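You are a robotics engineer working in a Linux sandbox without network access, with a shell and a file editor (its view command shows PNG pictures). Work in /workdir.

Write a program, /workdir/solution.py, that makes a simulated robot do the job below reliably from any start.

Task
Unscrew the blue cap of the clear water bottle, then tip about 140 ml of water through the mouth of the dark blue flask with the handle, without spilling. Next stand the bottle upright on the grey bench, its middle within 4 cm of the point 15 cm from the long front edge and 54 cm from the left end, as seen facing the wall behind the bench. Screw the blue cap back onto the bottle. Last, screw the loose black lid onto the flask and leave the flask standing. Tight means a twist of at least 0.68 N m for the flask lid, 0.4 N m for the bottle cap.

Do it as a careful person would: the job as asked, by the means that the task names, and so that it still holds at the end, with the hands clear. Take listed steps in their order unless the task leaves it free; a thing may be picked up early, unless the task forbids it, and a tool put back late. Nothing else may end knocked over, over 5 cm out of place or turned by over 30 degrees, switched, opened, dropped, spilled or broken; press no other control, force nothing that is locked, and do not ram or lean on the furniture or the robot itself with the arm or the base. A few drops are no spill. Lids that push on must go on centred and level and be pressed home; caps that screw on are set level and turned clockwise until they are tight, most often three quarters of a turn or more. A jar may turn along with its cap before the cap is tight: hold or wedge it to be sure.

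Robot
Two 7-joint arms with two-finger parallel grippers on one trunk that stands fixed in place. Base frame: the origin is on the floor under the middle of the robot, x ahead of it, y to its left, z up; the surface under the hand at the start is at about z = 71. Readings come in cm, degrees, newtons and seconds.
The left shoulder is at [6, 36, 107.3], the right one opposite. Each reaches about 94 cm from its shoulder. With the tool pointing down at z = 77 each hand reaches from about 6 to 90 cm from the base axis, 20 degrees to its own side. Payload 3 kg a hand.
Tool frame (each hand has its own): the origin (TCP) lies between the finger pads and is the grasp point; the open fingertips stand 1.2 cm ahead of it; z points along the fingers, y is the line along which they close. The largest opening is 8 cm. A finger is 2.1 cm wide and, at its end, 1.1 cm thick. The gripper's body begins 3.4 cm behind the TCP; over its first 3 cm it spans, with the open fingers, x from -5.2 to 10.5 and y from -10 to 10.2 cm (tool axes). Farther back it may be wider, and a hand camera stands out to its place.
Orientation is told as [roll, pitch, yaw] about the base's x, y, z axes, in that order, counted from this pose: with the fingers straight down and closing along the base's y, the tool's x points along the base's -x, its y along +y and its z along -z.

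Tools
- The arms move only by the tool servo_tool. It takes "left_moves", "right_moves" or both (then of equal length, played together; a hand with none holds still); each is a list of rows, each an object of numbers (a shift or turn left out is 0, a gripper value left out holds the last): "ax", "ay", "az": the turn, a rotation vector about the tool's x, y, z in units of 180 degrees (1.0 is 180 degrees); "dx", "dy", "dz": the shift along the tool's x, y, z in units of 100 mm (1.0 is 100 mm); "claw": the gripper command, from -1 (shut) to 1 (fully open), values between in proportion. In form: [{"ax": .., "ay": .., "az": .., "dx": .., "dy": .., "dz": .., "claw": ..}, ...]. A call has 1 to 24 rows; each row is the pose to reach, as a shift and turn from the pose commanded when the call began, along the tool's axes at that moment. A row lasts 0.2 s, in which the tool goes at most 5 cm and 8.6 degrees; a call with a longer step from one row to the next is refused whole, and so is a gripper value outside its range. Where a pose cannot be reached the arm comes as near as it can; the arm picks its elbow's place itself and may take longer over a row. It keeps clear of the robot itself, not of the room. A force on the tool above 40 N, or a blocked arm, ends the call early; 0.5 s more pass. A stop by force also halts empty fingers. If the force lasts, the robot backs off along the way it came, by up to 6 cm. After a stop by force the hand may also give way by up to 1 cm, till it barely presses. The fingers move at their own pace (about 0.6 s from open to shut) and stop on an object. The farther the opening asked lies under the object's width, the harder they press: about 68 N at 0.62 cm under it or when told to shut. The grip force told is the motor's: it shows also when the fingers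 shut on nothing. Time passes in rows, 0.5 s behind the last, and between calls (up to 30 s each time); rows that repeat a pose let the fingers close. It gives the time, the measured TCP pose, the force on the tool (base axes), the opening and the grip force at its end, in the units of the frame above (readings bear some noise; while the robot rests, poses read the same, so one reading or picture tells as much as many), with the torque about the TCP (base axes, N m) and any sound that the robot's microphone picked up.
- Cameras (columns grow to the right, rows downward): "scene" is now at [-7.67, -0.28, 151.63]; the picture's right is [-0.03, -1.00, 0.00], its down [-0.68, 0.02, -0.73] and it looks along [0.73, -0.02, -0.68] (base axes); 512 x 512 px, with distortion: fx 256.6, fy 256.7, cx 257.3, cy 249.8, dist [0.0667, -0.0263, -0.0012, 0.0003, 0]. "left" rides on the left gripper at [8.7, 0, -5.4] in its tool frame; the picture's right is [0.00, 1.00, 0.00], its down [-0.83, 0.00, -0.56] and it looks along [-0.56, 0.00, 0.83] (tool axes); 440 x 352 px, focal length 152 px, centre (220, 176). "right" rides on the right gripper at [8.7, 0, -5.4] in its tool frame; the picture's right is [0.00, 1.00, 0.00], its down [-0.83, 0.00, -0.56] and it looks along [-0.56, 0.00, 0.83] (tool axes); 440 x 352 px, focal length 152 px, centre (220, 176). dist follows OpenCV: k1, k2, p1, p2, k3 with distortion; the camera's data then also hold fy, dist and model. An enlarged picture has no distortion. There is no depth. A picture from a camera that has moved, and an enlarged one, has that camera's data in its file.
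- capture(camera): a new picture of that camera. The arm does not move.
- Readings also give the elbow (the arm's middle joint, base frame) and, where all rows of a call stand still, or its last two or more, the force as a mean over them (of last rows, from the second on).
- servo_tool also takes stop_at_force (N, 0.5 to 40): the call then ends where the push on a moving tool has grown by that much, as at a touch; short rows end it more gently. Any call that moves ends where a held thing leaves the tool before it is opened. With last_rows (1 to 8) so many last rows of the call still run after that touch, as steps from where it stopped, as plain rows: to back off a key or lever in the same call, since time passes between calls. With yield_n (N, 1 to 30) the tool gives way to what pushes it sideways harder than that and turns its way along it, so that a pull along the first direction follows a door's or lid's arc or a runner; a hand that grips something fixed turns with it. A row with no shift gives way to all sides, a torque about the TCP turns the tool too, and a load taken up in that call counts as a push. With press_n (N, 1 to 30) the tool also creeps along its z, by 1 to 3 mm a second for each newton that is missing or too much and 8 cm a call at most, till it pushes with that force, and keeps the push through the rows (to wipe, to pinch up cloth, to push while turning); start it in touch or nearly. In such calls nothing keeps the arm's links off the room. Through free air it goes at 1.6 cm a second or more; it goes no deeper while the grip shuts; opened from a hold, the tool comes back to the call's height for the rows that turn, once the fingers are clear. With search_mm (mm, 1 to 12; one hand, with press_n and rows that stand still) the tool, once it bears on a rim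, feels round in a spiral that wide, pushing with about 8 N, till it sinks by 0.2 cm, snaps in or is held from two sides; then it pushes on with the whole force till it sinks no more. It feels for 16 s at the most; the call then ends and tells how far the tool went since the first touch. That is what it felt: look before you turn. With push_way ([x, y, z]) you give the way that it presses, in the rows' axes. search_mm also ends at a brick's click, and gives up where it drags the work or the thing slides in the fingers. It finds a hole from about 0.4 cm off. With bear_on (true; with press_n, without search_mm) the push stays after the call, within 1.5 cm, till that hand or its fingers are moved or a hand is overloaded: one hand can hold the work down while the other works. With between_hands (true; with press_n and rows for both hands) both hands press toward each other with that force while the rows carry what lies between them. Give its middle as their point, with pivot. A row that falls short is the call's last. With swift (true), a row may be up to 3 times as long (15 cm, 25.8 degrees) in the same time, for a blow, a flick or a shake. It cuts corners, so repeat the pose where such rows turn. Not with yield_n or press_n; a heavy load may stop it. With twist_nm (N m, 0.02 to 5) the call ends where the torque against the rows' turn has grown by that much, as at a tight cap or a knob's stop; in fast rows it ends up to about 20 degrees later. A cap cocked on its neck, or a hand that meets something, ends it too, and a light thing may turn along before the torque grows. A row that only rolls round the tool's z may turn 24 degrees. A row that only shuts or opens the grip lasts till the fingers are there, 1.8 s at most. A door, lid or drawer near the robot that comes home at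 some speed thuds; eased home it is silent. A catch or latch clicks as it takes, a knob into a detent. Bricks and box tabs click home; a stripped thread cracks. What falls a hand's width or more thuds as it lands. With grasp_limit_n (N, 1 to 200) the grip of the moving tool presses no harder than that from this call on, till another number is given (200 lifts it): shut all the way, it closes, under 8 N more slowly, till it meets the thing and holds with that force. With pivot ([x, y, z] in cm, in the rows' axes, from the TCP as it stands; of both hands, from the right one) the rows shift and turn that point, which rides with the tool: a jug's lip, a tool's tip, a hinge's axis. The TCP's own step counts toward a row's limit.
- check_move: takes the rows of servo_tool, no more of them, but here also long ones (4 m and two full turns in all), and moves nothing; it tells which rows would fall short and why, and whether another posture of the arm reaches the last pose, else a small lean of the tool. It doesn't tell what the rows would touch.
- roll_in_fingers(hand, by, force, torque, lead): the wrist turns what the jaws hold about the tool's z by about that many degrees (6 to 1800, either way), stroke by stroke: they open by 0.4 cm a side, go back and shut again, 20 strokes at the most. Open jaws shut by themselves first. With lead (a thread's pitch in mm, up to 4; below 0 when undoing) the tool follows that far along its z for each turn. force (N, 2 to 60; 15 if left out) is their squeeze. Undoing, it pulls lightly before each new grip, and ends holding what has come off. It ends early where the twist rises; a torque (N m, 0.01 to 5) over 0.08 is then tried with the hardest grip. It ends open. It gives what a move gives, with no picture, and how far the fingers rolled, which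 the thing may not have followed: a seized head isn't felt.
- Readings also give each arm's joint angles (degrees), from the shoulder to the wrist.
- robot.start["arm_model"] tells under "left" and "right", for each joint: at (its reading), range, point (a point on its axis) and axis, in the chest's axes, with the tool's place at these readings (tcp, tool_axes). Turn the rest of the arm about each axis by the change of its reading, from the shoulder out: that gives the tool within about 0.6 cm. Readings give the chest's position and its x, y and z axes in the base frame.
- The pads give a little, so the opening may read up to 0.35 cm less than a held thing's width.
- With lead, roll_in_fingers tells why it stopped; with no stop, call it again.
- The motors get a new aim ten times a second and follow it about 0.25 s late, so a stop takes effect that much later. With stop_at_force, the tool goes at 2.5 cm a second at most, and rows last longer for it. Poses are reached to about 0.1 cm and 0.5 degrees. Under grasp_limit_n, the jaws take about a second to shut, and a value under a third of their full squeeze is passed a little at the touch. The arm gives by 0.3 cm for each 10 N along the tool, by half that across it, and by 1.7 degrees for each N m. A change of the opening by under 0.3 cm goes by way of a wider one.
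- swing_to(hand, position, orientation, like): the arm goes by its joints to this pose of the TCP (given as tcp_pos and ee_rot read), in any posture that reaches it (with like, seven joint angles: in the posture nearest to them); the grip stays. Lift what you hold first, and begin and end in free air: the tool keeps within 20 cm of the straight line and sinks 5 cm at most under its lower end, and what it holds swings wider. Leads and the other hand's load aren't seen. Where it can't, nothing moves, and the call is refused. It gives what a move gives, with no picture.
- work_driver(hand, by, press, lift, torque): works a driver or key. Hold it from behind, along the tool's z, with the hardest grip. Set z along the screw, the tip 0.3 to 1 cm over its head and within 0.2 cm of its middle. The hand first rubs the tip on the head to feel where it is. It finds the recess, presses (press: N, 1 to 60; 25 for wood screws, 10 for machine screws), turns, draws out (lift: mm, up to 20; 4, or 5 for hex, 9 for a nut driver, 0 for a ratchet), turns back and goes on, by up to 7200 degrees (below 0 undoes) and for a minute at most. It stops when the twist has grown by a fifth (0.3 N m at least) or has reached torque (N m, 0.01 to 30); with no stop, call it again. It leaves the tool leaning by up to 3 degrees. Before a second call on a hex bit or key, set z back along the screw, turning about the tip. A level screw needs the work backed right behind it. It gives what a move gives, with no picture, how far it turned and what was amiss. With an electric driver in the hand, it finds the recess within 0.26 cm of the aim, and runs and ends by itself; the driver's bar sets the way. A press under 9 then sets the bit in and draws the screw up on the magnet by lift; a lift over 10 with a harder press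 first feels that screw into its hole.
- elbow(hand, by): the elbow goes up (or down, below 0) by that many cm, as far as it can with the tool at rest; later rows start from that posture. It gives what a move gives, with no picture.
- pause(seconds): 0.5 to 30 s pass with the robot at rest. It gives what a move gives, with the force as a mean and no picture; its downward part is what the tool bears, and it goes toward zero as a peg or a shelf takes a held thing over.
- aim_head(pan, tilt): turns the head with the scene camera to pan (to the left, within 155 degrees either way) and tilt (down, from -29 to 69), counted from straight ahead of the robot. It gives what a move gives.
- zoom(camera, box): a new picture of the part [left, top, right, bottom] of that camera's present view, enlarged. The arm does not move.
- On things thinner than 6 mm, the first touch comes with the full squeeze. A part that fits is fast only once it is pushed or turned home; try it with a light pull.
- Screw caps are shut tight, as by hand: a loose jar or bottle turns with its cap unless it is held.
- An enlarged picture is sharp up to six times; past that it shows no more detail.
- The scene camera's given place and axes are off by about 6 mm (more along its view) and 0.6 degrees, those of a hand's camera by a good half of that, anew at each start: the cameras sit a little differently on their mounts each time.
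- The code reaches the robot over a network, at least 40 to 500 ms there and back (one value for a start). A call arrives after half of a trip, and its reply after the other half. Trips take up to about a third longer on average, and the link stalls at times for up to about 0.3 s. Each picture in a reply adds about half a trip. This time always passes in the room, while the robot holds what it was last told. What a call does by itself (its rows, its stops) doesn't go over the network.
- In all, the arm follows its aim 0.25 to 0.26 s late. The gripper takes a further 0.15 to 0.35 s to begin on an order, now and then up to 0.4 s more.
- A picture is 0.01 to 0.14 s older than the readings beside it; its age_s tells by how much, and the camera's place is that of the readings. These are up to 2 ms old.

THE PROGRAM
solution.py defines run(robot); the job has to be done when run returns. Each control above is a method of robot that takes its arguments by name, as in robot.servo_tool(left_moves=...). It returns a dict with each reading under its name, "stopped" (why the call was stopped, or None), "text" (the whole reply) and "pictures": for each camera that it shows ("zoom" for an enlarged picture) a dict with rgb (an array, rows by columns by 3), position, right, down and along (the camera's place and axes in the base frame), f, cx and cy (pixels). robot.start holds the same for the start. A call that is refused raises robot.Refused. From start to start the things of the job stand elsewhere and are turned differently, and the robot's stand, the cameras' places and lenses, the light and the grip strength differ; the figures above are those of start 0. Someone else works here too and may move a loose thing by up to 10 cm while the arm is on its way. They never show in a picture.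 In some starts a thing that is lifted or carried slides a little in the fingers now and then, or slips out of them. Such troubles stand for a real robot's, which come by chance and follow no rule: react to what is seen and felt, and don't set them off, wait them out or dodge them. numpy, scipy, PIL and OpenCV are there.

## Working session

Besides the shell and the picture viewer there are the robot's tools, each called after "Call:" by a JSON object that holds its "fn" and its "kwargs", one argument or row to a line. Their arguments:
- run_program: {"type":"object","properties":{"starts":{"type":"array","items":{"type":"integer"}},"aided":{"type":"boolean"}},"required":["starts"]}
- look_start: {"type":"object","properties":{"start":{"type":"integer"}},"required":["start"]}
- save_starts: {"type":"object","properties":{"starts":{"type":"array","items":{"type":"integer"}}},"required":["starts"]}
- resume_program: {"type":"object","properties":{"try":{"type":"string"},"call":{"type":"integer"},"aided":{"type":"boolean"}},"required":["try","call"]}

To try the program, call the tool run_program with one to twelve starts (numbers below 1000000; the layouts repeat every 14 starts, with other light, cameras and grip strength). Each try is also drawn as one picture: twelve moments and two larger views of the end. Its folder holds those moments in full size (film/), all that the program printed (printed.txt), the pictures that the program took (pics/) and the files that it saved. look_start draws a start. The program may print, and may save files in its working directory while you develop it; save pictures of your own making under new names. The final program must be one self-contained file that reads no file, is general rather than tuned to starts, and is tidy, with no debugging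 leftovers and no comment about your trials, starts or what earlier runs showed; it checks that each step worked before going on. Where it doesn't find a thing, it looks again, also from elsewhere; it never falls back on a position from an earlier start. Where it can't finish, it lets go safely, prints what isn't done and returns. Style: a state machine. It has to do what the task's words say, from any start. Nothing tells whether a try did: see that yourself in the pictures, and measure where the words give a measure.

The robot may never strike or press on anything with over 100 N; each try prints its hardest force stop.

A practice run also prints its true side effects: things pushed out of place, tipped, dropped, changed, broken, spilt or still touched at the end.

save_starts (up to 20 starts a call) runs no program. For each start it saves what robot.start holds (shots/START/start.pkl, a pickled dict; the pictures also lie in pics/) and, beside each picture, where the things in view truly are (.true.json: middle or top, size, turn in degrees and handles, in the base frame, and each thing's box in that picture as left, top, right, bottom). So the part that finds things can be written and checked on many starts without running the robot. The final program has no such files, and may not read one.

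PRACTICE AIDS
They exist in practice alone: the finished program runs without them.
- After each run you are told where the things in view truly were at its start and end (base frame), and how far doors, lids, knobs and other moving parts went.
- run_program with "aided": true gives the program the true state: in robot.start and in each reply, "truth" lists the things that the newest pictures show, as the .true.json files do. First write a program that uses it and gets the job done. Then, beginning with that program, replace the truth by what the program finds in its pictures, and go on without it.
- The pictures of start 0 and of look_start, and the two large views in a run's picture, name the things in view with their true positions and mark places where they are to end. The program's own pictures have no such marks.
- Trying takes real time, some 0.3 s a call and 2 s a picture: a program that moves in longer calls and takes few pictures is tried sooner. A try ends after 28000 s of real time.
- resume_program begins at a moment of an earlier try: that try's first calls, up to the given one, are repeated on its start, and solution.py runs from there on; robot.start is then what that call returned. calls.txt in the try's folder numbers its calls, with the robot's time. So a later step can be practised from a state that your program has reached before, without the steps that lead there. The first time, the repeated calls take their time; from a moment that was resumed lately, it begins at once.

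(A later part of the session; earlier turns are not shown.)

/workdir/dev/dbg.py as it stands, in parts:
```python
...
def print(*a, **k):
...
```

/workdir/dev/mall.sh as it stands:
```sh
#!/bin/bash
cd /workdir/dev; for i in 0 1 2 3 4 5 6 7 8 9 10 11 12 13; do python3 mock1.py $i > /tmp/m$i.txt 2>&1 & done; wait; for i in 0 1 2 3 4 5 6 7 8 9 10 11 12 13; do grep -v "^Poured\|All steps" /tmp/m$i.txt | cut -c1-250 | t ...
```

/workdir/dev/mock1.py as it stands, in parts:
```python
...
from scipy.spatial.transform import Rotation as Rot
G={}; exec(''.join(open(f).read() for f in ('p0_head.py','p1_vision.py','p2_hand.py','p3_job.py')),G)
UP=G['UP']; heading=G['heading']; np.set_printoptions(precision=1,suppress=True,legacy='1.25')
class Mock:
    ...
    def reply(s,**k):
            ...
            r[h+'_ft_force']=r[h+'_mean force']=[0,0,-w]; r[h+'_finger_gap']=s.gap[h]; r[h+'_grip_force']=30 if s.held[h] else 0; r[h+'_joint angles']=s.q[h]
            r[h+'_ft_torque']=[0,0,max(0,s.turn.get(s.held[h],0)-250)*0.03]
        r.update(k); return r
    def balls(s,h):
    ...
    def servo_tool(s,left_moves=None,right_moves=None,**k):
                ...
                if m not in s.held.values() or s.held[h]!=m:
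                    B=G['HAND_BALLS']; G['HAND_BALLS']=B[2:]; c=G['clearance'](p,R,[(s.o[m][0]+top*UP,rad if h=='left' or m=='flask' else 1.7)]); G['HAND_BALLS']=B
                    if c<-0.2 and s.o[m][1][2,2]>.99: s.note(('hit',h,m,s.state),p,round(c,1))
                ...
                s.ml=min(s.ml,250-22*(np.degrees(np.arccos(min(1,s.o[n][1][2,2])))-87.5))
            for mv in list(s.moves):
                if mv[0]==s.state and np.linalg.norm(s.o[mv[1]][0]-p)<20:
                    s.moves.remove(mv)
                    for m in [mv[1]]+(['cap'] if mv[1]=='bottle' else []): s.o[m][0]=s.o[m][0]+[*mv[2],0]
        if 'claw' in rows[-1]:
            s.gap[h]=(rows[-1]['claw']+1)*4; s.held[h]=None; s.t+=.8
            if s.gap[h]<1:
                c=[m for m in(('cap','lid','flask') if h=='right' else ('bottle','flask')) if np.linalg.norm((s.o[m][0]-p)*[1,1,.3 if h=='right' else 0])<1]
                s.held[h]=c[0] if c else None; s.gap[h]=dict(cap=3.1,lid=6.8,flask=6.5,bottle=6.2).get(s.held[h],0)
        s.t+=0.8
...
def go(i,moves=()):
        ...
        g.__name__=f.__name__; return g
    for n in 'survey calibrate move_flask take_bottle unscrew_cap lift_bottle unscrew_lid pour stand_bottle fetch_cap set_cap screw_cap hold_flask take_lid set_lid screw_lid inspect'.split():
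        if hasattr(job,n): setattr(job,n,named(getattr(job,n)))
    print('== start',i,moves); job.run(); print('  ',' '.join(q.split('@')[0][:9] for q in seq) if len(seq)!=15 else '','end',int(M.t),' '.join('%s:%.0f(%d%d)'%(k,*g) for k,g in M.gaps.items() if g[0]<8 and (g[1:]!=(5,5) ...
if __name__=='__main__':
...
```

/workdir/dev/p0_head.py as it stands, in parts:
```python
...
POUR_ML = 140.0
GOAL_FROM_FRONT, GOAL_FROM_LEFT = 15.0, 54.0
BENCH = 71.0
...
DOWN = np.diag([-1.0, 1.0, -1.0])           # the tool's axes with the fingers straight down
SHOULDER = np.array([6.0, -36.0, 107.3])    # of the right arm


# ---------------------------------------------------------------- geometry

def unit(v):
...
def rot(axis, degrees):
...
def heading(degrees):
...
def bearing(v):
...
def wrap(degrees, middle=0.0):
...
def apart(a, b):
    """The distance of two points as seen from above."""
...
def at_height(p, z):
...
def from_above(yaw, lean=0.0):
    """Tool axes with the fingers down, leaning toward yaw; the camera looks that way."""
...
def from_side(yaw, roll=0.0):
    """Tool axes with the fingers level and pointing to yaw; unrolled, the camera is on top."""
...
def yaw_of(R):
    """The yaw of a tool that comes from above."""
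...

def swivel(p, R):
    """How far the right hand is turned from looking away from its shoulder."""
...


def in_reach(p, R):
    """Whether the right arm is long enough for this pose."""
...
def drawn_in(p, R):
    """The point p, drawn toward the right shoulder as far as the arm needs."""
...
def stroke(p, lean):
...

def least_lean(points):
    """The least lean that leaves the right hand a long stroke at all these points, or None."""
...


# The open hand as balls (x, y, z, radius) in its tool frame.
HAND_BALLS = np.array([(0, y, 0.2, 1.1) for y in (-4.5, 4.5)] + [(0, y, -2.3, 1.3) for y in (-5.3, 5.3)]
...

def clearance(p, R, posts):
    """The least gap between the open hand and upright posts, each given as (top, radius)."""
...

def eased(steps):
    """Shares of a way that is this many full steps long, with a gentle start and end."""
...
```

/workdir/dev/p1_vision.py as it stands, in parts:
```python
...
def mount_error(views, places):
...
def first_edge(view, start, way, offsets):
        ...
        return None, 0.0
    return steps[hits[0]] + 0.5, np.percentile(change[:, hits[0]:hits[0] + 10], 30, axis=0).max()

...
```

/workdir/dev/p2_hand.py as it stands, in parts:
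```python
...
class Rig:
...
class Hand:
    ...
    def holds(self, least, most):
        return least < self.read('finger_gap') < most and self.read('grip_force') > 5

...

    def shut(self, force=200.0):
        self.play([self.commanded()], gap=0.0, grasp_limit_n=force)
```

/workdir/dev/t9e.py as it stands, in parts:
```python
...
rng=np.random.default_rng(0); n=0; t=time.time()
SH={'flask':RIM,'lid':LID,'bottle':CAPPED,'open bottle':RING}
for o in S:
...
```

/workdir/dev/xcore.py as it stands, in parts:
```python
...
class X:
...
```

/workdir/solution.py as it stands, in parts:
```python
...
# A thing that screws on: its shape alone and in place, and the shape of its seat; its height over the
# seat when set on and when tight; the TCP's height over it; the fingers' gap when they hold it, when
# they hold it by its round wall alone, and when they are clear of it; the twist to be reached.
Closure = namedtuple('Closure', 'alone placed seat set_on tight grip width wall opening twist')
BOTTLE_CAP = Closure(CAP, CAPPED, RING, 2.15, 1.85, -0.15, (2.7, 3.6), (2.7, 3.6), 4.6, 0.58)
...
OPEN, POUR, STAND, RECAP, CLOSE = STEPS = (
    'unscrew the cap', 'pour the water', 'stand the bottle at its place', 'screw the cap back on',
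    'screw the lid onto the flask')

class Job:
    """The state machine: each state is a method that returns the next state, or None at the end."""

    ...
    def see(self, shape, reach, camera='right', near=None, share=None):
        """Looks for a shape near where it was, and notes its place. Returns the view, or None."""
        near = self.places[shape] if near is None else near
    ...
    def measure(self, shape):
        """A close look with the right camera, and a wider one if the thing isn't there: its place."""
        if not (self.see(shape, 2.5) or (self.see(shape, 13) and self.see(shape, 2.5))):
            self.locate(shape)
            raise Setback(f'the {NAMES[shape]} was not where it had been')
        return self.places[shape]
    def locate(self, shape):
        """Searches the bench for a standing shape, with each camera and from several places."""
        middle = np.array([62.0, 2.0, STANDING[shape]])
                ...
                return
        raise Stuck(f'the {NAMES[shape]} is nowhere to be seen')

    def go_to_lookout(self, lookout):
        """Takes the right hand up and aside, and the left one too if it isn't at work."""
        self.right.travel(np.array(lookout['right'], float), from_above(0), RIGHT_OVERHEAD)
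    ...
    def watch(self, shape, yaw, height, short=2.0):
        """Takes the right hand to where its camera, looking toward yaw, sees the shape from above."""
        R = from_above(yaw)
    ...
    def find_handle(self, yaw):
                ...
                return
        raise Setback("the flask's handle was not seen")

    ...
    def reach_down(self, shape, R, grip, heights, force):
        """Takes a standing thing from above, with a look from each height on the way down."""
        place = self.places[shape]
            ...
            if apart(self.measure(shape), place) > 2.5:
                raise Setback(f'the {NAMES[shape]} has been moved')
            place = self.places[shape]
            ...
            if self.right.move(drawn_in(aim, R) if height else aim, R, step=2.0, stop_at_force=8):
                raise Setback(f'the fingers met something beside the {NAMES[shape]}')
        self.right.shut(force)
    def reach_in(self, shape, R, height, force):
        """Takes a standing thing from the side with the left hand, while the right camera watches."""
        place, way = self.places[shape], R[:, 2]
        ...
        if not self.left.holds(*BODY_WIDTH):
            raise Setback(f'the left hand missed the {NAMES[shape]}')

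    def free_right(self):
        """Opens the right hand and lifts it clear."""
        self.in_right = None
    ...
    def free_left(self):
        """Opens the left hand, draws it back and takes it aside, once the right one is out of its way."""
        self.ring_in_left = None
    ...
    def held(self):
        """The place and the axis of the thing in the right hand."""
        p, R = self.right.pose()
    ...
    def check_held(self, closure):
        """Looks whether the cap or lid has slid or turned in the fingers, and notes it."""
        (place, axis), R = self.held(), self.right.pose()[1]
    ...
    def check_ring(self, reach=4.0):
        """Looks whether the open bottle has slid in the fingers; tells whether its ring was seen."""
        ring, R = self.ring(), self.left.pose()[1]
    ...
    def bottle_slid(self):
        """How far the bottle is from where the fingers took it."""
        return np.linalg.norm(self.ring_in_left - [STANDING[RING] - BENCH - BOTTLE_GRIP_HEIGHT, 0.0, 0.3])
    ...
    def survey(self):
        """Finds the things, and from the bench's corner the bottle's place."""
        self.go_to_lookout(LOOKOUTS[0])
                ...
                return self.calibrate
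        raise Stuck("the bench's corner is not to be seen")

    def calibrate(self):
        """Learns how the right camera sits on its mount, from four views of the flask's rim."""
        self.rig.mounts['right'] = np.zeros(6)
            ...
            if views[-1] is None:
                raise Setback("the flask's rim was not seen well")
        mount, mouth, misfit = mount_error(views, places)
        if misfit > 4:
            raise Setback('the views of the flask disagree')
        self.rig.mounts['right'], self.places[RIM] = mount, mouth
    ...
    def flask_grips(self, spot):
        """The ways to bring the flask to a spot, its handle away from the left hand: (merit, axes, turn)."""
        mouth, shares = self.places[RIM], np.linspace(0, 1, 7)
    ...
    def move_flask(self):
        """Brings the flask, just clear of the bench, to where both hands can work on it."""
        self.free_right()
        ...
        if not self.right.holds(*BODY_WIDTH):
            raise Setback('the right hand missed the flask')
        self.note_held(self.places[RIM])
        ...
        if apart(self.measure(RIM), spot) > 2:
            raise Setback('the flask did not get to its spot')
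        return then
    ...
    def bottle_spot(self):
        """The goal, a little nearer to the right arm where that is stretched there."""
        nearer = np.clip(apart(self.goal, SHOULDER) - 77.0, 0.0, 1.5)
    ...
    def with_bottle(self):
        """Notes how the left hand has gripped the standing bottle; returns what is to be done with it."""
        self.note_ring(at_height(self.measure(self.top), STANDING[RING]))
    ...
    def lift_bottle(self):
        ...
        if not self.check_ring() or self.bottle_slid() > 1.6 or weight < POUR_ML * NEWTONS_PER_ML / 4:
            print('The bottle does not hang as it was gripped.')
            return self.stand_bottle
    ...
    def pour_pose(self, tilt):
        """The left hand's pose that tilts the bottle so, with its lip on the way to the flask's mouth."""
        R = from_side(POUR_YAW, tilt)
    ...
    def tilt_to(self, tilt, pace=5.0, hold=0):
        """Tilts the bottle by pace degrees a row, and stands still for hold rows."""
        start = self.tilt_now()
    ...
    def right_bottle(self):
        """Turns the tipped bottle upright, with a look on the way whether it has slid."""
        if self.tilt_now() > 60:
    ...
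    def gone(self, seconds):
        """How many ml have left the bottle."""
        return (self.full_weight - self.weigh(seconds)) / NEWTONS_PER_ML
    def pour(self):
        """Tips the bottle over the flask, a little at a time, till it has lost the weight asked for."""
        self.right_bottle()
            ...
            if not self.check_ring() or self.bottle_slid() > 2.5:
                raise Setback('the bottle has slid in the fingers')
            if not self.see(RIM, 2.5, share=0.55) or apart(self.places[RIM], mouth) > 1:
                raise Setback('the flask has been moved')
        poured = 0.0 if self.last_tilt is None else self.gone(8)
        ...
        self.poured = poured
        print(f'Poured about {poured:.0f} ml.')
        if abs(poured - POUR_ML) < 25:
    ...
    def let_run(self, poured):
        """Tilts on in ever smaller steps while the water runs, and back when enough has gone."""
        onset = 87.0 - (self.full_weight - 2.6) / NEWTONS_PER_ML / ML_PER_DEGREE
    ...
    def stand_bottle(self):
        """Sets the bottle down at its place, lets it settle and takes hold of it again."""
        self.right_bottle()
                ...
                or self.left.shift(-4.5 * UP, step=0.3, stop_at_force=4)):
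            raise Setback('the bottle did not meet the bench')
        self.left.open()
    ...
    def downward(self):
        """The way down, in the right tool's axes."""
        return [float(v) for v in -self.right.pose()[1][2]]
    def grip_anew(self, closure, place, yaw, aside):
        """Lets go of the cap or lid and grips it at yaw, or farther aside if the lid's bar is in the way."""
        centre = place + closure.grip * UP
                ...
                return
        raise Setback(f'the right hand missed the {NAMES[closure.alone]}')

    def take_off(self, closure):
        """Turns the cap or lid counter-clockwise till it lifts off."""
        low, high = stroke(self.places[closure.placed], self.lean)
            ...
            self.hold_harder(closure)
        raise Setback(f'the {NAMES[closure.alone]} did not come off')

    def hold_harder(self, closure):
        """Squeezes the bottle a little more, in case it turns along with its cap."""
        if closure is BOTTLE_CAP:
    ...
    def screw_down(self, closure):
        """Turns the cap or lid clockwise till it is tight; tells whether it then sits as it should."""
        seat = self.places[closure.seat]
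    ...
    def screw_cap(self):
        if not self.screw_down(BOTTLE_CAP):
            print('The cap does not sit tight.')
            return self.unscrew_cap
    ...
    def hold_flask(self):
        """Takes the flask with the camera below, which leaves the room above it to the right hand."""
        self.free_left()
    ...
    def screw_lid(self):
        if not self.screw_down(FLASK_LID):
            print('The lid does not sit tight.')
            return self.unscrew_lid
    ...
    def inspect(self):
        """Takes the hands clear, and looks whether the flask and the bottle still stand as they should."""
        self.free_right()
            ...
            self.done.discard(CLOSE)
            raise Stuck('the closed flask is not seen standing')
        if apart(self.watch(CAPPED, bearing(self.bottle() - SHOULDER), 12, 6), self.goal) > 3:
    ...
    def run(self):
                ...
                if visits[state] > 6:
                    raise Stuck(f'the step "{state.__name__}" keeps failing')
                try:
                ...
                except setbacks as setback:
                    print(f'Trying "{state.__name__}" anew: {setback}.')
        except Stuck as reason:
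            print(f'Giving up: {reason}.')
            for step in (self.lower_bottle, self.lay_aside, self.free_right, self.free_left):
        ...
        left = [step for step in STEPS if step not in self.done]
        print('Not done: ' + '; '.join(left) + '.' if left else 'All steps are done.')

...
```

```bash
cd /workdir/dev; cp p3_job.py p3_job_v2.txt; cp p0_head.py p0_head_v2.txt
python3 - <<'E'
import re
s=open('p0_head.py').read()
s=s.replace('''SHOULDER = np.array([6.0, -36.0, 107.3])    # of the right arm
''','''SHOULDER = np.array([6.0, -36.0, 107.3])    # of the right arm
LEANS = (0, 20, 32, 40, 48)                 # of the right hand; the more it leans, the farther it reaches
BENCH_LEANS = LEANS[:3]                     # at these its camera stays clear of the bench
''')
s=s.replace('''def swivel(p, R):''','''def at_ease(p, lean=0):
    """The right hand's axes at p with its wrist in the middle of its range."""
    return from_above(bearing(p - SHOULDER) + (0 if lean else 90), lean)


def lowest(R):
    """The least height of the TCP at which the fingertips stay clear of the bench."""
    return BENCH + 0.25 + 1.2 * abs(R[2, 2]) + 1.05 * abs(R[2, 0])


def swivel(p, R):''')
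a=s.index('def least_lean'); b=s.index('# The open hand as balls')
s=s[:a]+'''def least_lean(p):
    """The least lean that leaves the right hand a long stroke at p, or None."""
    spans = {lean: np.ptp(stroke(p, lean)) for lean in LEANS}
    lean = max(spans, key=lambda lean: min(spans[lean], 90))
    return lean if spans[lean] >= 70 else None


'''+s[b:]
a=s.index('def clearance'); b=s.index('def eased')
s=s[:a]+'''def hand_balls(p, R):
    """The middles and radii of the balls of a hand; one from above is the right one, with its forearm."""
    middles, radii = p + HAND_BALLS[:, :3] @ R.T, HAND_BALLS[:, 3]
    if R[2, 2] > -0.5:
        return middles, radii
    wrist = p - 20.7 * R[:, 2]
    wrist = wrist + 8.8 * unit(np.cross(R[:, 2], np.cross(SHOULDER - wrist, R[:, 2])))
    return np.vstack([middles, wrist, wrist + 10 * unit(SHOULDER + 20 * UP - wrist)]), np.r_[radii, 9.0, 9.0]


def clearance(p, R, posts):
    """The least gap between the open hand and upright posts, each given as (top, radius)."""
    middles, radii = hand_balls(p, R)
    tops, widths = map(np.array, zip(*posts))
    offsets = middles[:, None] - tops
    beside = np.maximum(np.linalg.norm(offsets[..., :2], axis=2) - widths, 0)
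    return float(np.min(np.hypot(beside, np.maximum(offsets[..., 2], 0)) - radii[:, None]))


'''+s[b:]
open('p0_head.py','w').write(s)
s=open('p1_vision.py').read()
s=s.replace('return steps[hits[0]] + 0.5,','return steps[hits[0]] + 1.2,')
open('p1_vision.py','w').write(s)
E
cat > p3_job.py <<'E'


# ---------------------------------------------------------------- the job

STANDING = {RIM: BENCH + 17.0, LID: BENCH, CAPPED: BENCH + 23.35, RING: BENCH + 21.5, CAP: BENCH + 1.35}
NAMES = {RIM: 'flask', LID: 'lid', CAPPED: 'bottle', RING: 'open bottle', CAP: 'cap'}
RIGHT_OVERHEAD, LEFT_OVERHEAD = BENCH + 28.5, BENCH + 37.0      # the hands pass over everything here
LOOKOUTS = [{'left': (52, 54, 116), 'right': (48, -32, 114)},
            {'left': (42, 36, 120), 'right': (58, -14, 118)},
            {'left': (60, 68, 112), 'right': (38, -42, 112)}]
LEFT_ASIDE = np.array([54.0, 46.0, LEFT_OVERHEAD])

BOTTLE_YAW, POUR_YAW, FLASK_YAW = -70.0, -55.0, -65.0           # the ways that the left fingers point
BOTTLE_GRIP_HEIGHT, FLASK_GRIP_HEIGHT, BOTTLE_LIFT = 10.0, 12.5, 3.0
BODY_WIDTH = (5.3, 7.0)                                         # the fingers' gap on the bottle or the flask
GENTLE_GRIP, FULL_GRIP = 12.0, 200.0
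RING_TO_MOUTH, NECK_RADIUS, PITCH, HOVER = 1.5, 1.3, 0.3, 2.4
NEWTONS_PER_ML, ML_PER_DEGREE = 0.00981, 22.0
# At each tilt of the bottle, how far its lip stays before and above the middle of the flask's mouth.
LIP_TILT = (0.0, 30.0, 55.0, 70.0, 80.0, 87.0, 95.0, 110.0)
LIP_BACK = (15.0, 10.0, 4.5, 0.8, 0.4, 0.3, 0.3, 0.3)
LIP_HEIGHT = (9.0, 8.5, 6.5, 4.2, 2.8, 1.9, 1.6, 1.6)

# A thing that screws on: its shape alone and in place, and the shape of its seat; its height over the
# seat when set on and when tight; the TCP's height over it; the fingers' gap when they hold it, when
# they hold it by its round wall alone, and when they are clear of it; the twist to be reached.
Closure = namedtuple('Closure', 'alone placed seat set_on tight grip width wall opening twist')
BOTTLE_CAP = Closure(CAP, CAPPED, RING, 2.15, 1.85, -0.15, (2.7, 3.6), (2.7, 3.6), 4.6, 0.58)
FLASK_LID = Closure(LID, LID, RIM, 0.45, 0.1, 1.9, (6.4, 7.4), (6.4, 6.88), 8.0, 0.95)

OPEN, POUR, STAND, RECAP, CLOSE = STEPS = (
    'unscrew the cap', 'pour the water', 'stand the bottle at its place', 'screw the cap back on',
    'screw the lid onto the flask')


class Job:
    """The state machine: each state is a method that returns the next state, or None at the end."""

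    def __init__(self, robot):
        self.rig = Rig(robot)
        self.left, self.right = self.rig.hands['left'], self.rig.hands['right']
        self.places = {}            # where each shape was last seen
        self.top = CAPPED           # the shape that the top of the bottle shows
        self.handle = None          # the bearing of the flask's handle
        self.bar = np.nan           # the yaw at which the fingers met the bar of the lid
        self.corner = None          # the bench's front left corner and the bearing of its depth
        self.goal = None            # where the bottle is to stand
        self.lean = 0               # of the right hand against what it holds
        self.carried = None         # the cap or lid, while the right hand carries it
        self.in_right = None        # the held thing in the right tool frame: (place, axis)
        self.ring_in_left = None    # the ring of the held bottle in the left tool frame
        self.squeeze = 30.0         # on the soft bottle
        self.full_weight = None     # of the bottle before the pour
        self.last_tilt = None       # the farthest that the bottle has been tipped
        self.poured = None          # in ml, once the pour is over
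        self.done = set()

    # ------------------------------------------------------------ finding things

    def see(self, shape, reach, camera='right', near=None, share=None):
        """Looks for a shape near where it was, and notes its place. Returns the view, or None."""
        near = self.places[shape] if near is None else near
        view = self.rig.look(camera, near, shape.circles[0][0] + reach)
        rough = camera != 'right' or reach > 5
        found = best_fit(view, shape, ([] if rough else [near]) + search(view, shape, near, reach),
                         share=share or (min(shape.share, 0.63) if rough else shape.share),
                         pinch=self.left.pose()[1][:, 1] if shape is RING else None)
        if found is None or abs(found.place[2] - near[2]) > (3.0 if rough else 1.5):
            return None
        ray = found.place - view.position
        self.places[shape] = view.position + ray * (near[2] - view.position[2]) / ray[2] if rough else found.place
        return view

    def measure(self, shape):
        """A close look with the right camera, and a wider one if the thing isn't there: its place."""
        if not (self.see(shape, 2.5) or (self.see(shape, 13) and self.see(shape, 2.5))):
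            self.locate(shape)
            raise Setback(f'the {NAMES[shape]} was not where it had been')
        return self.places[shape]

    def locate(self, shape):
        """Searches the bench for a standing shape, with each camera and from several places."""
        middle = np.array([62.0, 2.0, STANDING[shape]])
        if self.see(shape, 40, 'scene', middle):
            return
        for lookout in LOOKOUTS:
            self.go_to_lookout(lookout)
            if any(self.see(shape, 40, camera, middle) for camera in ('scene', 'right', 'left')):
                return
        raise Stuck(f'the {NAMES[shape]} is nowhere to be seen')

    def go_to_lookout(self, lookout):
        """Takes the right hand up and aside, and the left one too if it isn't at work."""
        self.right.travel(np.array(lookout['right'], float), DOWN, RIGHT_OVERHEAD)
        if self.left.pose()[1][2, 2] < -0.9:
            self.left.travel(np.array(lookout['left'], float), DOWN, LEFT_OVERHEAD)

    def hover(self, p, R):
        """Takes the right hand over the things to p, or as near as it reaches."""
        self.right.travel(drawn_in(p, R), R, RIGHT_OVERHEAD)

    def watch(self, shape, yaw, height, short=2.0):
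        """Takes the right hand to where its camera, looking toward yaw, sees the shape from above."""
        self.hover(self.places[shape] + height * UP - short * heading(yaw), from_above(yaw))
        return self.measure(shape)

    def find_handle(self, yaw):
        views = []
        for turn in (0, -70, 60):
            mouth = self.watch(RIM, yaw + turn, 16)
            views.append(self.rig.look('right', mouth - 3 * UP, 10))
            self.handle = handle_bearing(views, mouth)
            if self.handle is not None:
                return
        raise Setback("the flask's handle was not seen")

    def find_fallen(self, closure):
        """Looks from all sides for the cap or lid that has left the hand: the shape's place, or None."""
        fell_at, seat = self.right.pose()[0], self.places[closure.seat]
        print(f'The {NAMES[closure.alone]} has left the hand.')
        self.free_right()
        self.places[closure.alone] = at_height(fell_at, STANDING[closure.alone])
        for turn in (90, 180, 0, -90):
            self.hover(at_height(fell_at, RIGHT_OVERHEAD + 3), from_above(bearing(fell_at - SHOULDER) + turn))
            if self.see(closure.alone, 14):
                return self.places[closure.alone]
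            if apart(fell_at, seat) < 6 and self.see(closure.placed, 3, near=seat + closure.set_on * UP):
                return self.places[closure.placed]
        return None

    def on_bench(self, from_front, from_left):
        corner, yaw = self.corner
        return corner + from_front * heading(yaw) - from_left * heading(yaw + 90)

    def bottle(self):
        """The top of the bottle, as it stands or would stand if it were set down."""
        return self.places[self.top] if self.ring_in_left is None else at_height(self.ring(), STANDING[self.top])

    def bottle_post(self):
        return at_height(self.bottle(), STANDING[CAPPED] + 0.5), 3.3

    def posts(self):
        """All that is in the right hand's way at the bench: the bottle, the flask and the left hand."""
        mouth = self.places[RIM]
        return [self.bottle_post(), (mouth, 3.3), (mouth + 5.6 * heading(self.handle) - 1.3 * UP, 1.8),
                *((middle + radius * UP, radius) for middle, radius in zip(*hand_balls(*self.left.pose())))]

    # ------------------------------------------------------------ taking things and letting them go

    def reach_down(self, shape, R, grip, heights, force):
        """Takes a standing thing from above, with a look from each height on the way down."""
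        place = self.places[shape]
        self.hover(place + (grip + heights[0]) * UP, R)
        for height in heights[1:] + (0.0,):
            if apart(self.measure(shape), place) > 2.5:
                raise Setback(f'the {NAMES[shape]} has been moved')
            place = self.places[shape]
            aim = at_height(place, max(place[2] + grip + height, lowest(R)))
            if self.right.move(drawn_in(aim, R) if height else aim, R, step=2.0, stop_at_force=8):
                raise Setback(f'the fingers met something beside the {NAMES[shape]}')
        self.right.shut(force)

    def reach_in(self, shape, R, height, force):
        """Takes a standing thing from the side with the left hand, while the right camera watches."""
        place, way = self.places[shape], R[:, 2]
        self.left.travel(at_height(place - 6 * way, LEFT_OVERHEAD), R, LEFT_OVERHEAD)
        for back in (11.0, 5.5, 0.3):
            if apart(self.measure(shape), place) > (2.0 if back > 10 else 1.0):
                raise Setback(f'the {NAMES[shape]} has been moved')
            place = self.places[shape]
            aim = at_height(place - back * way, BENCH + height)
            if back > 10:
                self.left.move(aim, R)
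            elif self.left.move(aim, R, step=2.0, stop_at_force=8):
                raise Setback(f'the fingers met something beside the {NAMES[shape]}')
        if apart(self.measure(shape), place) > 0.6:
            raise Setback(f'the {NAMES[shape]} has been moved')
        self.left.shut(force)
        if not self.left.holds(*BODY_WIDTH):
            raise Setback(f'the left hand missed the {NAMES[shape]}')

    def free_right(self):
        """Opens the right hand and lifts it clear."""
        self.carried = None
        if self.right.read('finger_gap') < 7.7:
            self.right.open()
        self.right.rise(RIGHT_OVERHEAD)

    def open_left(self):
        self.places[self.top], self.ring_in_left = self.bottle(), None
        if self.left.read('finger_gap') < 7.7:
            self.left.open()

    def free_left(self):
        """Opens the left hand, draws it back and takes it aside, once the right one is out of its way."""
        self.open_left()
        p, R = self.left.pose()
        if R[2, 2] < -0.9 or np.linalg.norm(p - LEFT_ASIDE) < 2:
            return
        nearest = min(apart(q, p) for q in (self.bottle(), self.places[RIM]))
        if p[2] < BENCH + 20 and nearest < 9:
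            self.left.shift((nearest - 10.5) * R[:, 2], step=2.5)
        if apart(self.right.pose()[0], self.left.pose()[0]) < 25:
            self.go_to_lookout(LOOKOUTS[0])
        self.left.travel(LEFT_ASIDE, R, LEFT_OVERHEAD)

    def note_held(self, place, axis=UP):
        p, R = self.right.pose()
        self.in_right = R.T @ (place - p) * [1, 0, 1], R.T @ axis

    def held(self):
        """The place and the axis of the thing in the right hand."""
        p, R = self.right.pose()
        return p + R @ self.in_right[0], R @ self.in_right[1]

    def carries(self, closure):
        return self.carried is closure and self.right.holds(*closure.width)

    def check_held(self, closure):
        """Looks whether the cap or lid has slid or turned in the fingers, and notes it."""
        (place, axis), R = self.held(), self.right.pose()[1]
        view = self.rig.look('right', place, closure.alone.circles[0][0] + 1.8)
        guesses = [place + R @ slide for slide in ([0, 0, 0], [0, 0, 0.6], [0.6, 0, 0], [-0.6, 0, 0])]
        found = best_fit(view, closure.alone, guesses, share=0.5, axis=axis, hinge=R[:, 1])
        if found:
            turned = found.axis @ axis < np.cos(np.radians(5))
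            if turned or np.linalg.norm(found.place - place) > 0.45:
                self.note_held(found.place, found.axis if turned else axis)

    def note_ring(self, ring):
        p, R = self.left.pose()
        self.ring_in_left = R.T @ (ring - p)

    def ring(self):
        p, R = self.left.pose()
        return p + R @ self.ring_in_left

    def check_ring(self, reach=4.0):
        """Looks whether the open bottle has slid in the fingers; tells whether its ring was seen."""
        ring, R = self.ring(), self.left.pose()[1]
        view = self.rig.look('right', ring, reach + 1.8)
        guesses = [ring] + search(view, RING, ring, reach, R.T[[0, 2]], R[:, 0])
        found = best_fit(view, RING, guesses, axis=R[:, 0], pinch=R[:, 1])
        if found:
            self.note_ring(found.place)
        return found is not None

    def bottle_slid(self):
        """How far the bottle is from where the fingers took it."""
        return np.linalg.norm(self.ring_in_left - [STANDING[RING] - BENCH - BOTTLE_GRIP_HEIGHT, 0.0, 0.3])

    # ------------------------------------------------------------ the cap and the lid on the bench

    def seat_leans(self, closure):
        """The leans at which the right hand can bring the cap or lid from the bench to its seat."""
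        seat = at_height(self.bottle_spot(), STANDING[RING]) if closure is BOTTLE_CAP else self.places[RIM]
        above = seat + (closure.set_on + closure.grip + HOVER) * UP
        return [lean for lean in BENCH_LEANS if in_reach(above, at_ease(above, lean))] or BENCH_LEANS[-1:]

    def bench_grip(self, closure, place, leans):
        """The best way for the right hand to hold the cap or lid there on the bench: (axes, lean), or None."""
        grip, posts, grips = at_height(place, STANDING[closure.alone] + closure.grip), self.posts(), []
        for lean in leans:
            for yaw in np.arange(*stroke(grip, lean), 10.0):
                R = from_above(yaw, lean)
                gap = clearance(grip, R, posts)
                if gap > 0.8 and in_reach(grip, R):
                    effort = 0.1 * lean + 0.02 * abs(wrap(yaw - yaw_of(at_ease(grip, lean))))
                    on_bar = closure is FLASK_LID and abs(wrap(2 * (yaw - self.bar))) < 90
                    grips.append((min(gap, 3.5) - effort - 20 * on_bar, yaw, lean))
        if not grips:
            return None
        _, yaw, lean = max(grips)
        return from_above(yaw, lean), lean

    def pick_up(self, closure):
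        """Measures the seat and takes the cap or lid off the bench; tells whether there was room for that."""
        self.free_right()
        leans = self.seat_leans(closure)
        if STAND in self.done:
            seat = self.places[closure.seat]
            self.hover(seat + 9 * UP, at_ease(seat, leans[0]))
            self.measure(closure.seat)
        place = self.places[closure.alone]
        place = self.watch(closure.alone, yaw_of(at_ease(place)), RIGHT_OVERHEAD - place[2])
        grip = self.bench_grip(closure, place, leans) or self.bench_grip(closure, place, BENCH_LEANS)
        if grip is None:
            return False
        R, self.lean = grip
        self.right.open(min(closure.opening + 1.2, 8.0))
        self.reach_down(closure.alone, R, closure.grip, (12.0, 4.5), 60.0)
        if not self.right.holds(*closure.wall):
            self.bar = yaw_of(R) if closure is FLASK_LID else self.bar
            raise Setback(f'the right hand did not get a good hold of the {NAMES[closure.alone]}')
        self.note_held(self.places[closure.alone])
        self.carried = closure
        return True

    def free_patch(self, closure):
        """The nearest patch of the bench where the cap or lid is in nobody's way: (place, the hand's axes)."""
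        mouth, here = self.places[RIM], self.right.pose()[0]
        others = [mouth, mouth - LIP_BACK[0] * heading(POUR_YAW - 90), self.goal, self.bottle()]
        if closure is BOTTLE_CAP:
            others.append(self.places[LID])
        patches = [self.on_bench(*where) for where in product(range(12, 23, 2), range(60, 105, 2))]
        for patch in sorted(patches, key=lambda p: 0.01 * apart(p, here) - min(13, *(apart(p, q) for q in others))):
            grip = self.bench_grip(closure, patch, [min(self.lean, BENCH_LEANS[-1])])
            if grip and self.bench_grip(closure, patch, self.seat_leans(closure)):
                return at_height(patch, STANDING[closure.alone]), grip[0]
        raise Stuck(f'there is no room for the {NAMES[closure.alone]}')

    def put_down(self, closure):
        """Lays the carried cap or lid on a free patch of the bench; tells whether it is then seen there."""
        place, R = self.free_patch(closure)
        p = place - R @ self.in_right[0]
        p[2] = max(p[2] + 0.15, lowest(R))
        self.right.travel(p + 2.5 * UP, R, RIGHT_OVERHEAD)
        self.right.move(p, R, step=0.3, stop_at_force=4)
        self.right.open(closure.opening)
        self.carried, self.places[closure.alone] = None, place
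        self.right.move(drawn_in(p + 10 * UP, R), R)
        return self.see(closure.alone, 2.5) is not None

    # ------------------------------------------------------------ states: getting ready

    def survey(self):
        """Finds the things, and from the bench's corner the bottle's place."""
        self.go_to_lookout(LOOKOUTS[0])
        self.rig.aim_head(2, 45)
        for shape in (CAPPED, RIM, LID):
            self.locate(shape)
        inside = at_height(self.bottle(), BENCH)
        for lookout in LOOKOUTS:
            self.go_to_lookout(lookout)
            self.corner = bench_corner(self.rig.look('left', inside + [0, 36, 0], 30), inside)
            if self.corner:
                self.goal = self.on_bench(GOAL_FROM_FRONT, GOAL_FROM_LEFT)
                self.go_to_lookout(LOOKOUTS[0])
                return self.calibrate
        raise Stuck("the bench's corner is not to be seen")

    def calibrate(self):
        """Learns how the right camera sits on its mount, from four views of the flask's rim."""
        self.rig.mounts['right'] = np.zeros(6)
        away, views, places = bearing(self.places[RIM] - SHOULDER), [], []
        for turn, lean, height, short in ((0, 0, 22, 8), (0, 20, 12, 6), (90, 0, 12, 3), (180, 0, 12, 3)):
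            mouth = at_height(self.places[RIM], STANDING[RIM])
            self.hover(mouth + height * UP - short * heading(away), from_above(away + turn, lean))
            if not views:
                self.measure(RIM)
            views.append(self.see(RIM, 2.5))
            places.append(self.places[RIM])
            if views[-1] is None:
                raise Setback("the flask's rim was not seen well")
        mount, mouth, misfit = mount_error(views, places)
        if misfit > 4:
            raise Setback('the views of the flask disagree')
        self.rig.mounts['right'], self.places[RIM] = mount, mouth
        return self.move_flask

    def flask_grips(self, spot):
        """The ways to bring the flask to a spot, its handle away from the left hand: (merit, axes, turn)."""
        mouth, shares = self.places[RIM], np.linspace(0, 1, 7)
        away = bearing(mouth - SHOULDER)
        for lean, turn, aside in product((0, 15, 25, 35), range(-90, 181, 10), range(-30, 31, 10)):
            R, by = from_above(away + turn, lean), wrap(FLASK_YAW + aside - self.handle)
            off_handle = abs(wrap(2 * (away + turn + 90 - self.handle))) / 2
            end = turn + by + wrap(away - bearing(spot - SHOULDER))
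            low, high = (-80, 80) if lean else (-90, 180)
            if off_handle < 35 or not (low <= turn <= high and low <= end <= high):
                continue
            poses = [(mouth + (spot - mouth) * s - 0.9 * UP, rot(UP, by * s) @ R) for s in shares]
            if all(in_reach(*pose) for pose in poses):
                gap = min(clearance(*pose, [self.bottle_post()]) for pose in poses)
                if gap > 1:
                    effort = 0.5 * lean + 0.05 * abs(by) + 0.01 * abs(turn)
                    yield 10 * min(gap, 3) + 0.1 * min(off_handle, 60) - effort, R, by

    def flask_plan(self):
        """A free spot where both hands can work on the flask, and the best way there: (spot, axes, turn)."""
        mouth = self.places[RIM]
        for deeper, aside in sorted(product((0, 3, 6, 9), (0, -3, 3, 6, 9)), key=np.linalg.norm):
            spot = at_height(self.on_bench(6.5 + deeper, GOAL_FROM_LEFT + 21.0 + aside), mouth[2])
            path = np.linspace(mouth, spot, 7)[1:]
            if (apart(spot, self.places[LID]) > 14 and apart(spot, self.goal) > 19
                    and all(apart(p, self.places[LID]) > 7.5 and apart(p, self.bottle()) > 11.5 for p in path)):
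                best = max(self.flask_grips(spot), key=lambda grip: grip[0], default=None)
                if best:
                    return spot, *best[1:]
        return None

    def move_flask(self):
        """Brings the flask, just clear of the bench, to where both hands can work on it."""
        self.free_right()
        self.free_left()
        self.find_handle(bearing(self.places[RIM] - SHOULDER) + 90)
        self.see(CAPPED, 13, 'scene')
        self.see(LID, 13, 'scene')
        then = self.hold_flask if RECAP in self.done else self.take_bottle
        plan = self.flask_plan()
        if plan is None or (apart(plan[0], self.places[RIM]) < 2 and abs(wrap(self.handle - FLASK_YAW)) < 40):
            return then
        spot, R, by = plan
        self.reach_down(RIM, R, -0.9, (10.0, 3.5), 40.0)
        if not self.right.holds(*BODY_WIDTH):
            raise Setback('the right hand missed the flask')
        self.note_held(self.places[RIM])
        self.right.shift(0.8 * UP, step=1.0)
        R = rot(UP, by) @ R
        try:
            self.right.move(spot - R @ self.in_right[0] + 0.8 * UP, R, step=2.0)
            self.right.shift(-1.5 * UP, step=0.3, stop_at_force=4)
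        finally:
            self.places[RIM] = at_height(self.held()[0], STANDING[RIM])
        self.handle = wrap(self.handle + by)
        self.free_right()
        if apart(self.measure(RIM), spot) > 2:
            raise Setback('the flask did not get to its spot')
        return then

    # ------------------------------------------------------------ states: the bottle

    def bottle_spot(self):
        """The goal, a little nearer to the right arm where that is stretched there."""
        nearer = np.interp(apart(self.goal, SHOULDER), (77.0, 78.5, 89.0, 90.0), (0.0, 1.5, 1.5, 2.3))
        return self.goal - nearer * heading(bearing(self.goal - SHOULDER))

    def bottle_step(self):
        """What is to be done next with the bottle that the left hand holds."""
        if self.poured is None:
            return self.lift_bottle if self.top is RING else self.unscrew_cap
        if STAND not in self.done:
            return self.stand_bottle
        if self.top is RING:
            return self.take_cap
        return self.inspect if CLOSE in self.done else self.hold_flask

    def with_bottle(self):
        """Notes how the left hand has gripped the standing bottle; returns what is to be done with it."""
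        self.note_ring(at_height(self.measure(self.top), STANDING[RING]))
        self.done.discard(STAND)
        if self.poured is not None and apart(self.bottle(), self.goal) < 3:
            self.done.add(STAND)
        return self.bottle_step()

    def take_bottle(self):
        self.free_left()
        self.watch(self.top, BOTTLE_YAW + 180, 12, 8)
        self.reach_in(self.top, from_side(BOTTLE_YAW), BOTTLE_GRIP_HEIGHT, self.squeeze)
        return self.with_bottle()

    def unscrew_cap(self):
        self.free_right()
        self.lean = least_lean(self.bottle())
        if self.lean is None:
            return self.stand_bottle
        self.take_off(BOTTLE_CAP)
        self.top = RING
        self.places[RING] = self.bottle()
        self.done.add(OPEN)
        return self.park_cap

    def park_cap(self):
        if self.carries(BOTTLE_CAP) and self.put_down(BOTTLE_CAP):
            return self.bottle_step()
        return self.find_cap

    def find_cap(self):
        place = self.find_fallen(BOTTLE_CAP)
        if place is None:
            return self.make_way
        if place[2] < BENCH + 10:
            return self.take_cap
        self.top = CAPPED
        return self.unscrew_cap

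    def make_way(self):
        """Holds the bottle aside, to leave room round the cap."""
        self.done.discard(STAND)
        self.carry_bottle(self.on_bench(GOAL_FROM_FRONT, GOAL_FROM_LEFT - 22))
        return self.take_cap

    def raise_bottle(self):
        self.left.rise(self.left.pose()[0][2] + STANDING[RING] + BOTTLE_LIFT - self.ring()[2])

    def carry_bottle(self, spot):
        """Brings the upright bottle to just over a spot on the bench."""
        R = from_side(BOTTLE_YAW)
        self.right.rise(RIGHT_OVERHEAD + BOTTLE_LIFT)
        self.raise_bottle()
        self.left.move(at_height(spot, STANDING[RING] + BOTTLE_LIFT) - R @ self.ring_in_left, R, step=2.0)

    def lift_bottle(self):
        """Brings the open bottle, just over the bench, to the flask and weighs it."""
        if not self.left.holds(*BODY_WIDTH):
            return self.take_bottle
        self.watch(RIM, POUR_YAW + 90, 16, -4)
        self.raise_bottle()
        self.left.move(*self.pour_pose(0.0), step=2.0)
        weight = self.weigh(30)
        if not self.check_ring() or self.bottle_slid() > 1.6 or weight < POUR_ML * NEWTONS_PER_ML / 4:
            print('The bottle does not hang as it was gripped.')
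            return self.stand_bottle
        if self.last_tilt is None:
            self.full_weight = weight
        return self.pour

    def pour_pose(self, tilt):
        """The left hand's pose that tilts the bottle so, with its lip on the way to the flask's mouth."""
        R = from_side(POUR_YAW, tilt)
        lip = (self.places[RIM] - np.interp(tilt, LIP_TILT, LIP_BACK) * heading(POUR_YAW - 90)
               + np.interp(tilt, LIP_TILT, LIP_HEIGHT) * UP)
        return lip - R @ (self.ring_in_left + [RING_TO_MOUTH, NECK_RADIUS, 0.0]), R

    def tilt_now(self):
        axis = self.left.pose()[1][:, 0]
        return float(np.degrees(np.arccos(np.clip(axis[2], -1, 1))))

    def tilt_to(self, tilt, pace=5.0, hold=0):
        """Tilts the bottle by pace degrees a row, and stands still for hold rows."""
        start = self.tilt_now()
        p0, shares = self.left.pose()[0], eased(abs(tilt - start) / pace)
        off_path = p0 - self.pour_pose(start)[0]
        poses = [self.pour_pose(start + (tilt - start) * s) for s in shares]
        poses = [(p + (1 - s) * off_path, R) for (p, R), s in zip(poses, shares)]
        self.left.play(poses + poses[-1:] * hold)

    def right_bottle(self):
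        """Turns the tipped bottle upright, with a look on the way whether it has slid."""
        if self.tilt_now() > 60:
            self.tilt_to(55.0)
            self.check_ring()
        if self.tilt_now() > 5:
            self.tilt_to(0.0)

    def weigh(self, seconds):
        self.rig.call('pause', seconds=seconds)
        return self.left.weight()

    def gone(self, seconds):
        """How many ml have left the bottle."""
        return (self.full_weight - self.weigh(seconds)) / NEWTONS_PER_ML

    def pour(self):
        """Tips the bottle over the flask, a little at a time, till it has lost the weight asked for."""
        if self.tilt_now() > 5 or not self.left.holds(*BODY_WIDTH):
            self.right_bottle()
            return self.lift_bottle
        for tilt in (55.0, 70.0):
            mouth = self.places[RIM]
            self.tilt_to(tilt)
            if not self.check_ring() or self.bottle_slid() > 2.5:
                raise Setback('the bottle has slid in the fingers')
            if not self.see(RIM, 2.5, share=0.55) or apart(self.places[RIM], mouth) > 1:
                raise Setback('the flask has been moved')
        poured = 0.0 if self.last_tilt is None else self.gone(20)
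        for _ in range(3):
            if poured < POUR_ML - 12:
                self.let_run(poured)
                poured = self.gone(20)
        self.poured = poured
        print(f'Poured about {poured:.0f} ml.')
        if abs(poured - POUR_ML) < 25:
            self.done.add(POUR)
        return self.stand_bottle

    def let_run(self, poured):
        """Tilts on in ever smaller steps while the water runs, and back when enough has gone."""
        onset = 87.0 - (self.full_weight - 2.6) / NEWTONS_PER_ML / ML_PER_DEGREE
        tilt = float(np.clip(onset, 72.0, 88.0)) if self.last_tilt is None else self.last_tilt
        self.tilt_to(tilt - 4, pace=3.0)
        while poured < POUR_ML - 8 and tilt < LIP_TILT[-1]:
            self.check_ring(2.0)
            tilt += float(np.clip(0.4 * (POUR_ML - poured) / ML_PER_DEGREE, 0.2, 2.0))
            self.last_tilt = tilt
            self.tilt_to(tilt, pace=1.5, hold=12)
            poured = self.gone(3 if poured < POUR_ML / 3 else 12)
        self.tilt_to(min(onset, tilt) - 9, pace=3.0)

    def stand_bottle(self):
        """Sets the bottle down at its place, lets it settle and takes hold of it again."""
        self.right_bottle()
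        if not self.left.holds(*BODY_WIDTH):
            return self.take_bottle
        spot, R = self.bottle_spot(), from_side(BOTTLE_YAW)
        self.carry_bottle(spot)
        if not (self.left.shift(-1.5 * UP, step=1.0, stop_at_force=4)
                or self.left.shift(-4.5 * UP, step=0.3, stop_at_force=4)):
            raise Setback('the bottle did not meet the bench')
        self.open_left()
        place = self.watch(self.top, BOTTLE_YAW + 180, 12, 4)
        if apart(place, spot) > 2:
            return self.take_bottle
        self.left.move(at_height(place - 0.3 * R[:, 2], BENCH + BOTTLE_GRIP_HEIGHT), R, stop_at_force=8)
        self.left.shut(self.squeeze)
        return self.with_bottle()

    # ------------------------------------------------------------ turning the cap and the lid

    def yaw_in(self, low, high):
        return wrap(yaw_of(self.right.pose()[1]), (low + high) / 2)

    def downward(self):
        """The way down, in the right tool's axes."""
        return [float(v) for v in -self.right.pose()[1][2]]

    def grip_anew(self, closure, place, yaw, aside):
        """Lets go of the cap or lid and grips it at yaw, or farther aside if the lid's bar is in the way."""
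        centre = place + closure.grip * UP
        for yaw in (yaw, yaw + aside, yaw + 2 * aside):
            if self.right.read('finger_gap') < closure.opening - 0.3:
                self.right.open(closure.opening)
            now = wrap(yaw_of(self.right.pose()[1]), bearing(place - SHOULDER) + 45)
            if abs(yaw - now) > 3:
                self.right.move(centre, from_above(now, self.lean), step=1.0)
                self.right.turn(place, yaw - now, pace=20)
            self.right.move(centre, from_above(yaw, self.lean), step=1.0)
            self.right.shut(FULL_GRIP)
            if self.right.holds(*closure.wall):
                return
        raise Setback(f'the right hand missed the {NAMES[closure.alone]}')

    def take_off(self, closure):
        """Turns the cap or lid counter-clockwise till it lifts off."""
        low, high = stroke(self.places[closure.placed], self.lean)
        aside = min((high - low) / 3, 50.0)
        self.right.open(min(closure.opening + 0.9, 8.0))
        self.reach_down(closure.placed, from_above(low, self.lean), closure.grip, (7.0, 2.7), FULL_GRIP)
        place, turned = self.places[closure.placed], 0.0
        if not self.right.holds(*closure.wall):
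            self.grip_anew(closure, place, low + aside, aside / 2)
        for needed in (330.0, 480.0, 720.0):
            while turned < needed:
                if self.yaw_in(low, high) > high - 10:
                    self.grip_anew(closure, place + PITCH * min(turned / 360, 1) * UP, max(high - 180, low), aside)
                by = min(high - self.yaw_in(low, high), needed - turned)
                self.right.turn(place, by, rise=PITCH * by / 360, pace=12)
                turned += by
            self.note_held(place + PITCH * UP)
            p, R = self.right.commanded()
            if not (self.right.shift(2.2 * UP, step=0.4, stop_at_force=6) and self.right.holds(*closure.width)):
                self.carried = closure
                return
            self.right.move(p, R)
            self.hold_harder(closure)
        raise Setback(f'the {NAMES[closure.alone]} did not come off')

    def hold_harder(self, closure):
        """Squeezes the bottle a little more, in case it turns along with its cap."""
        if closure is BOTTLE_CAP:
            self.squeeze = min(self.squeeze + 8, 50.0)
            self.left.shut(self.squeeze)

    def set_on(self, closure):
        """Sets the carried cap or lid on its seat and lets it settle; tells whether it went down far enough."""
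        seat = self.places[closure.seat]
        rest, R = seat + closure.set_on * UP, at_ease(seat, self.lean)
        above = rest + HOVER * UP - R @ self.in_right[0]
        self.right.travel(above, R, above[2])
        for gap in (HOVER / 2, -0.8):
            self.check_held(closure)
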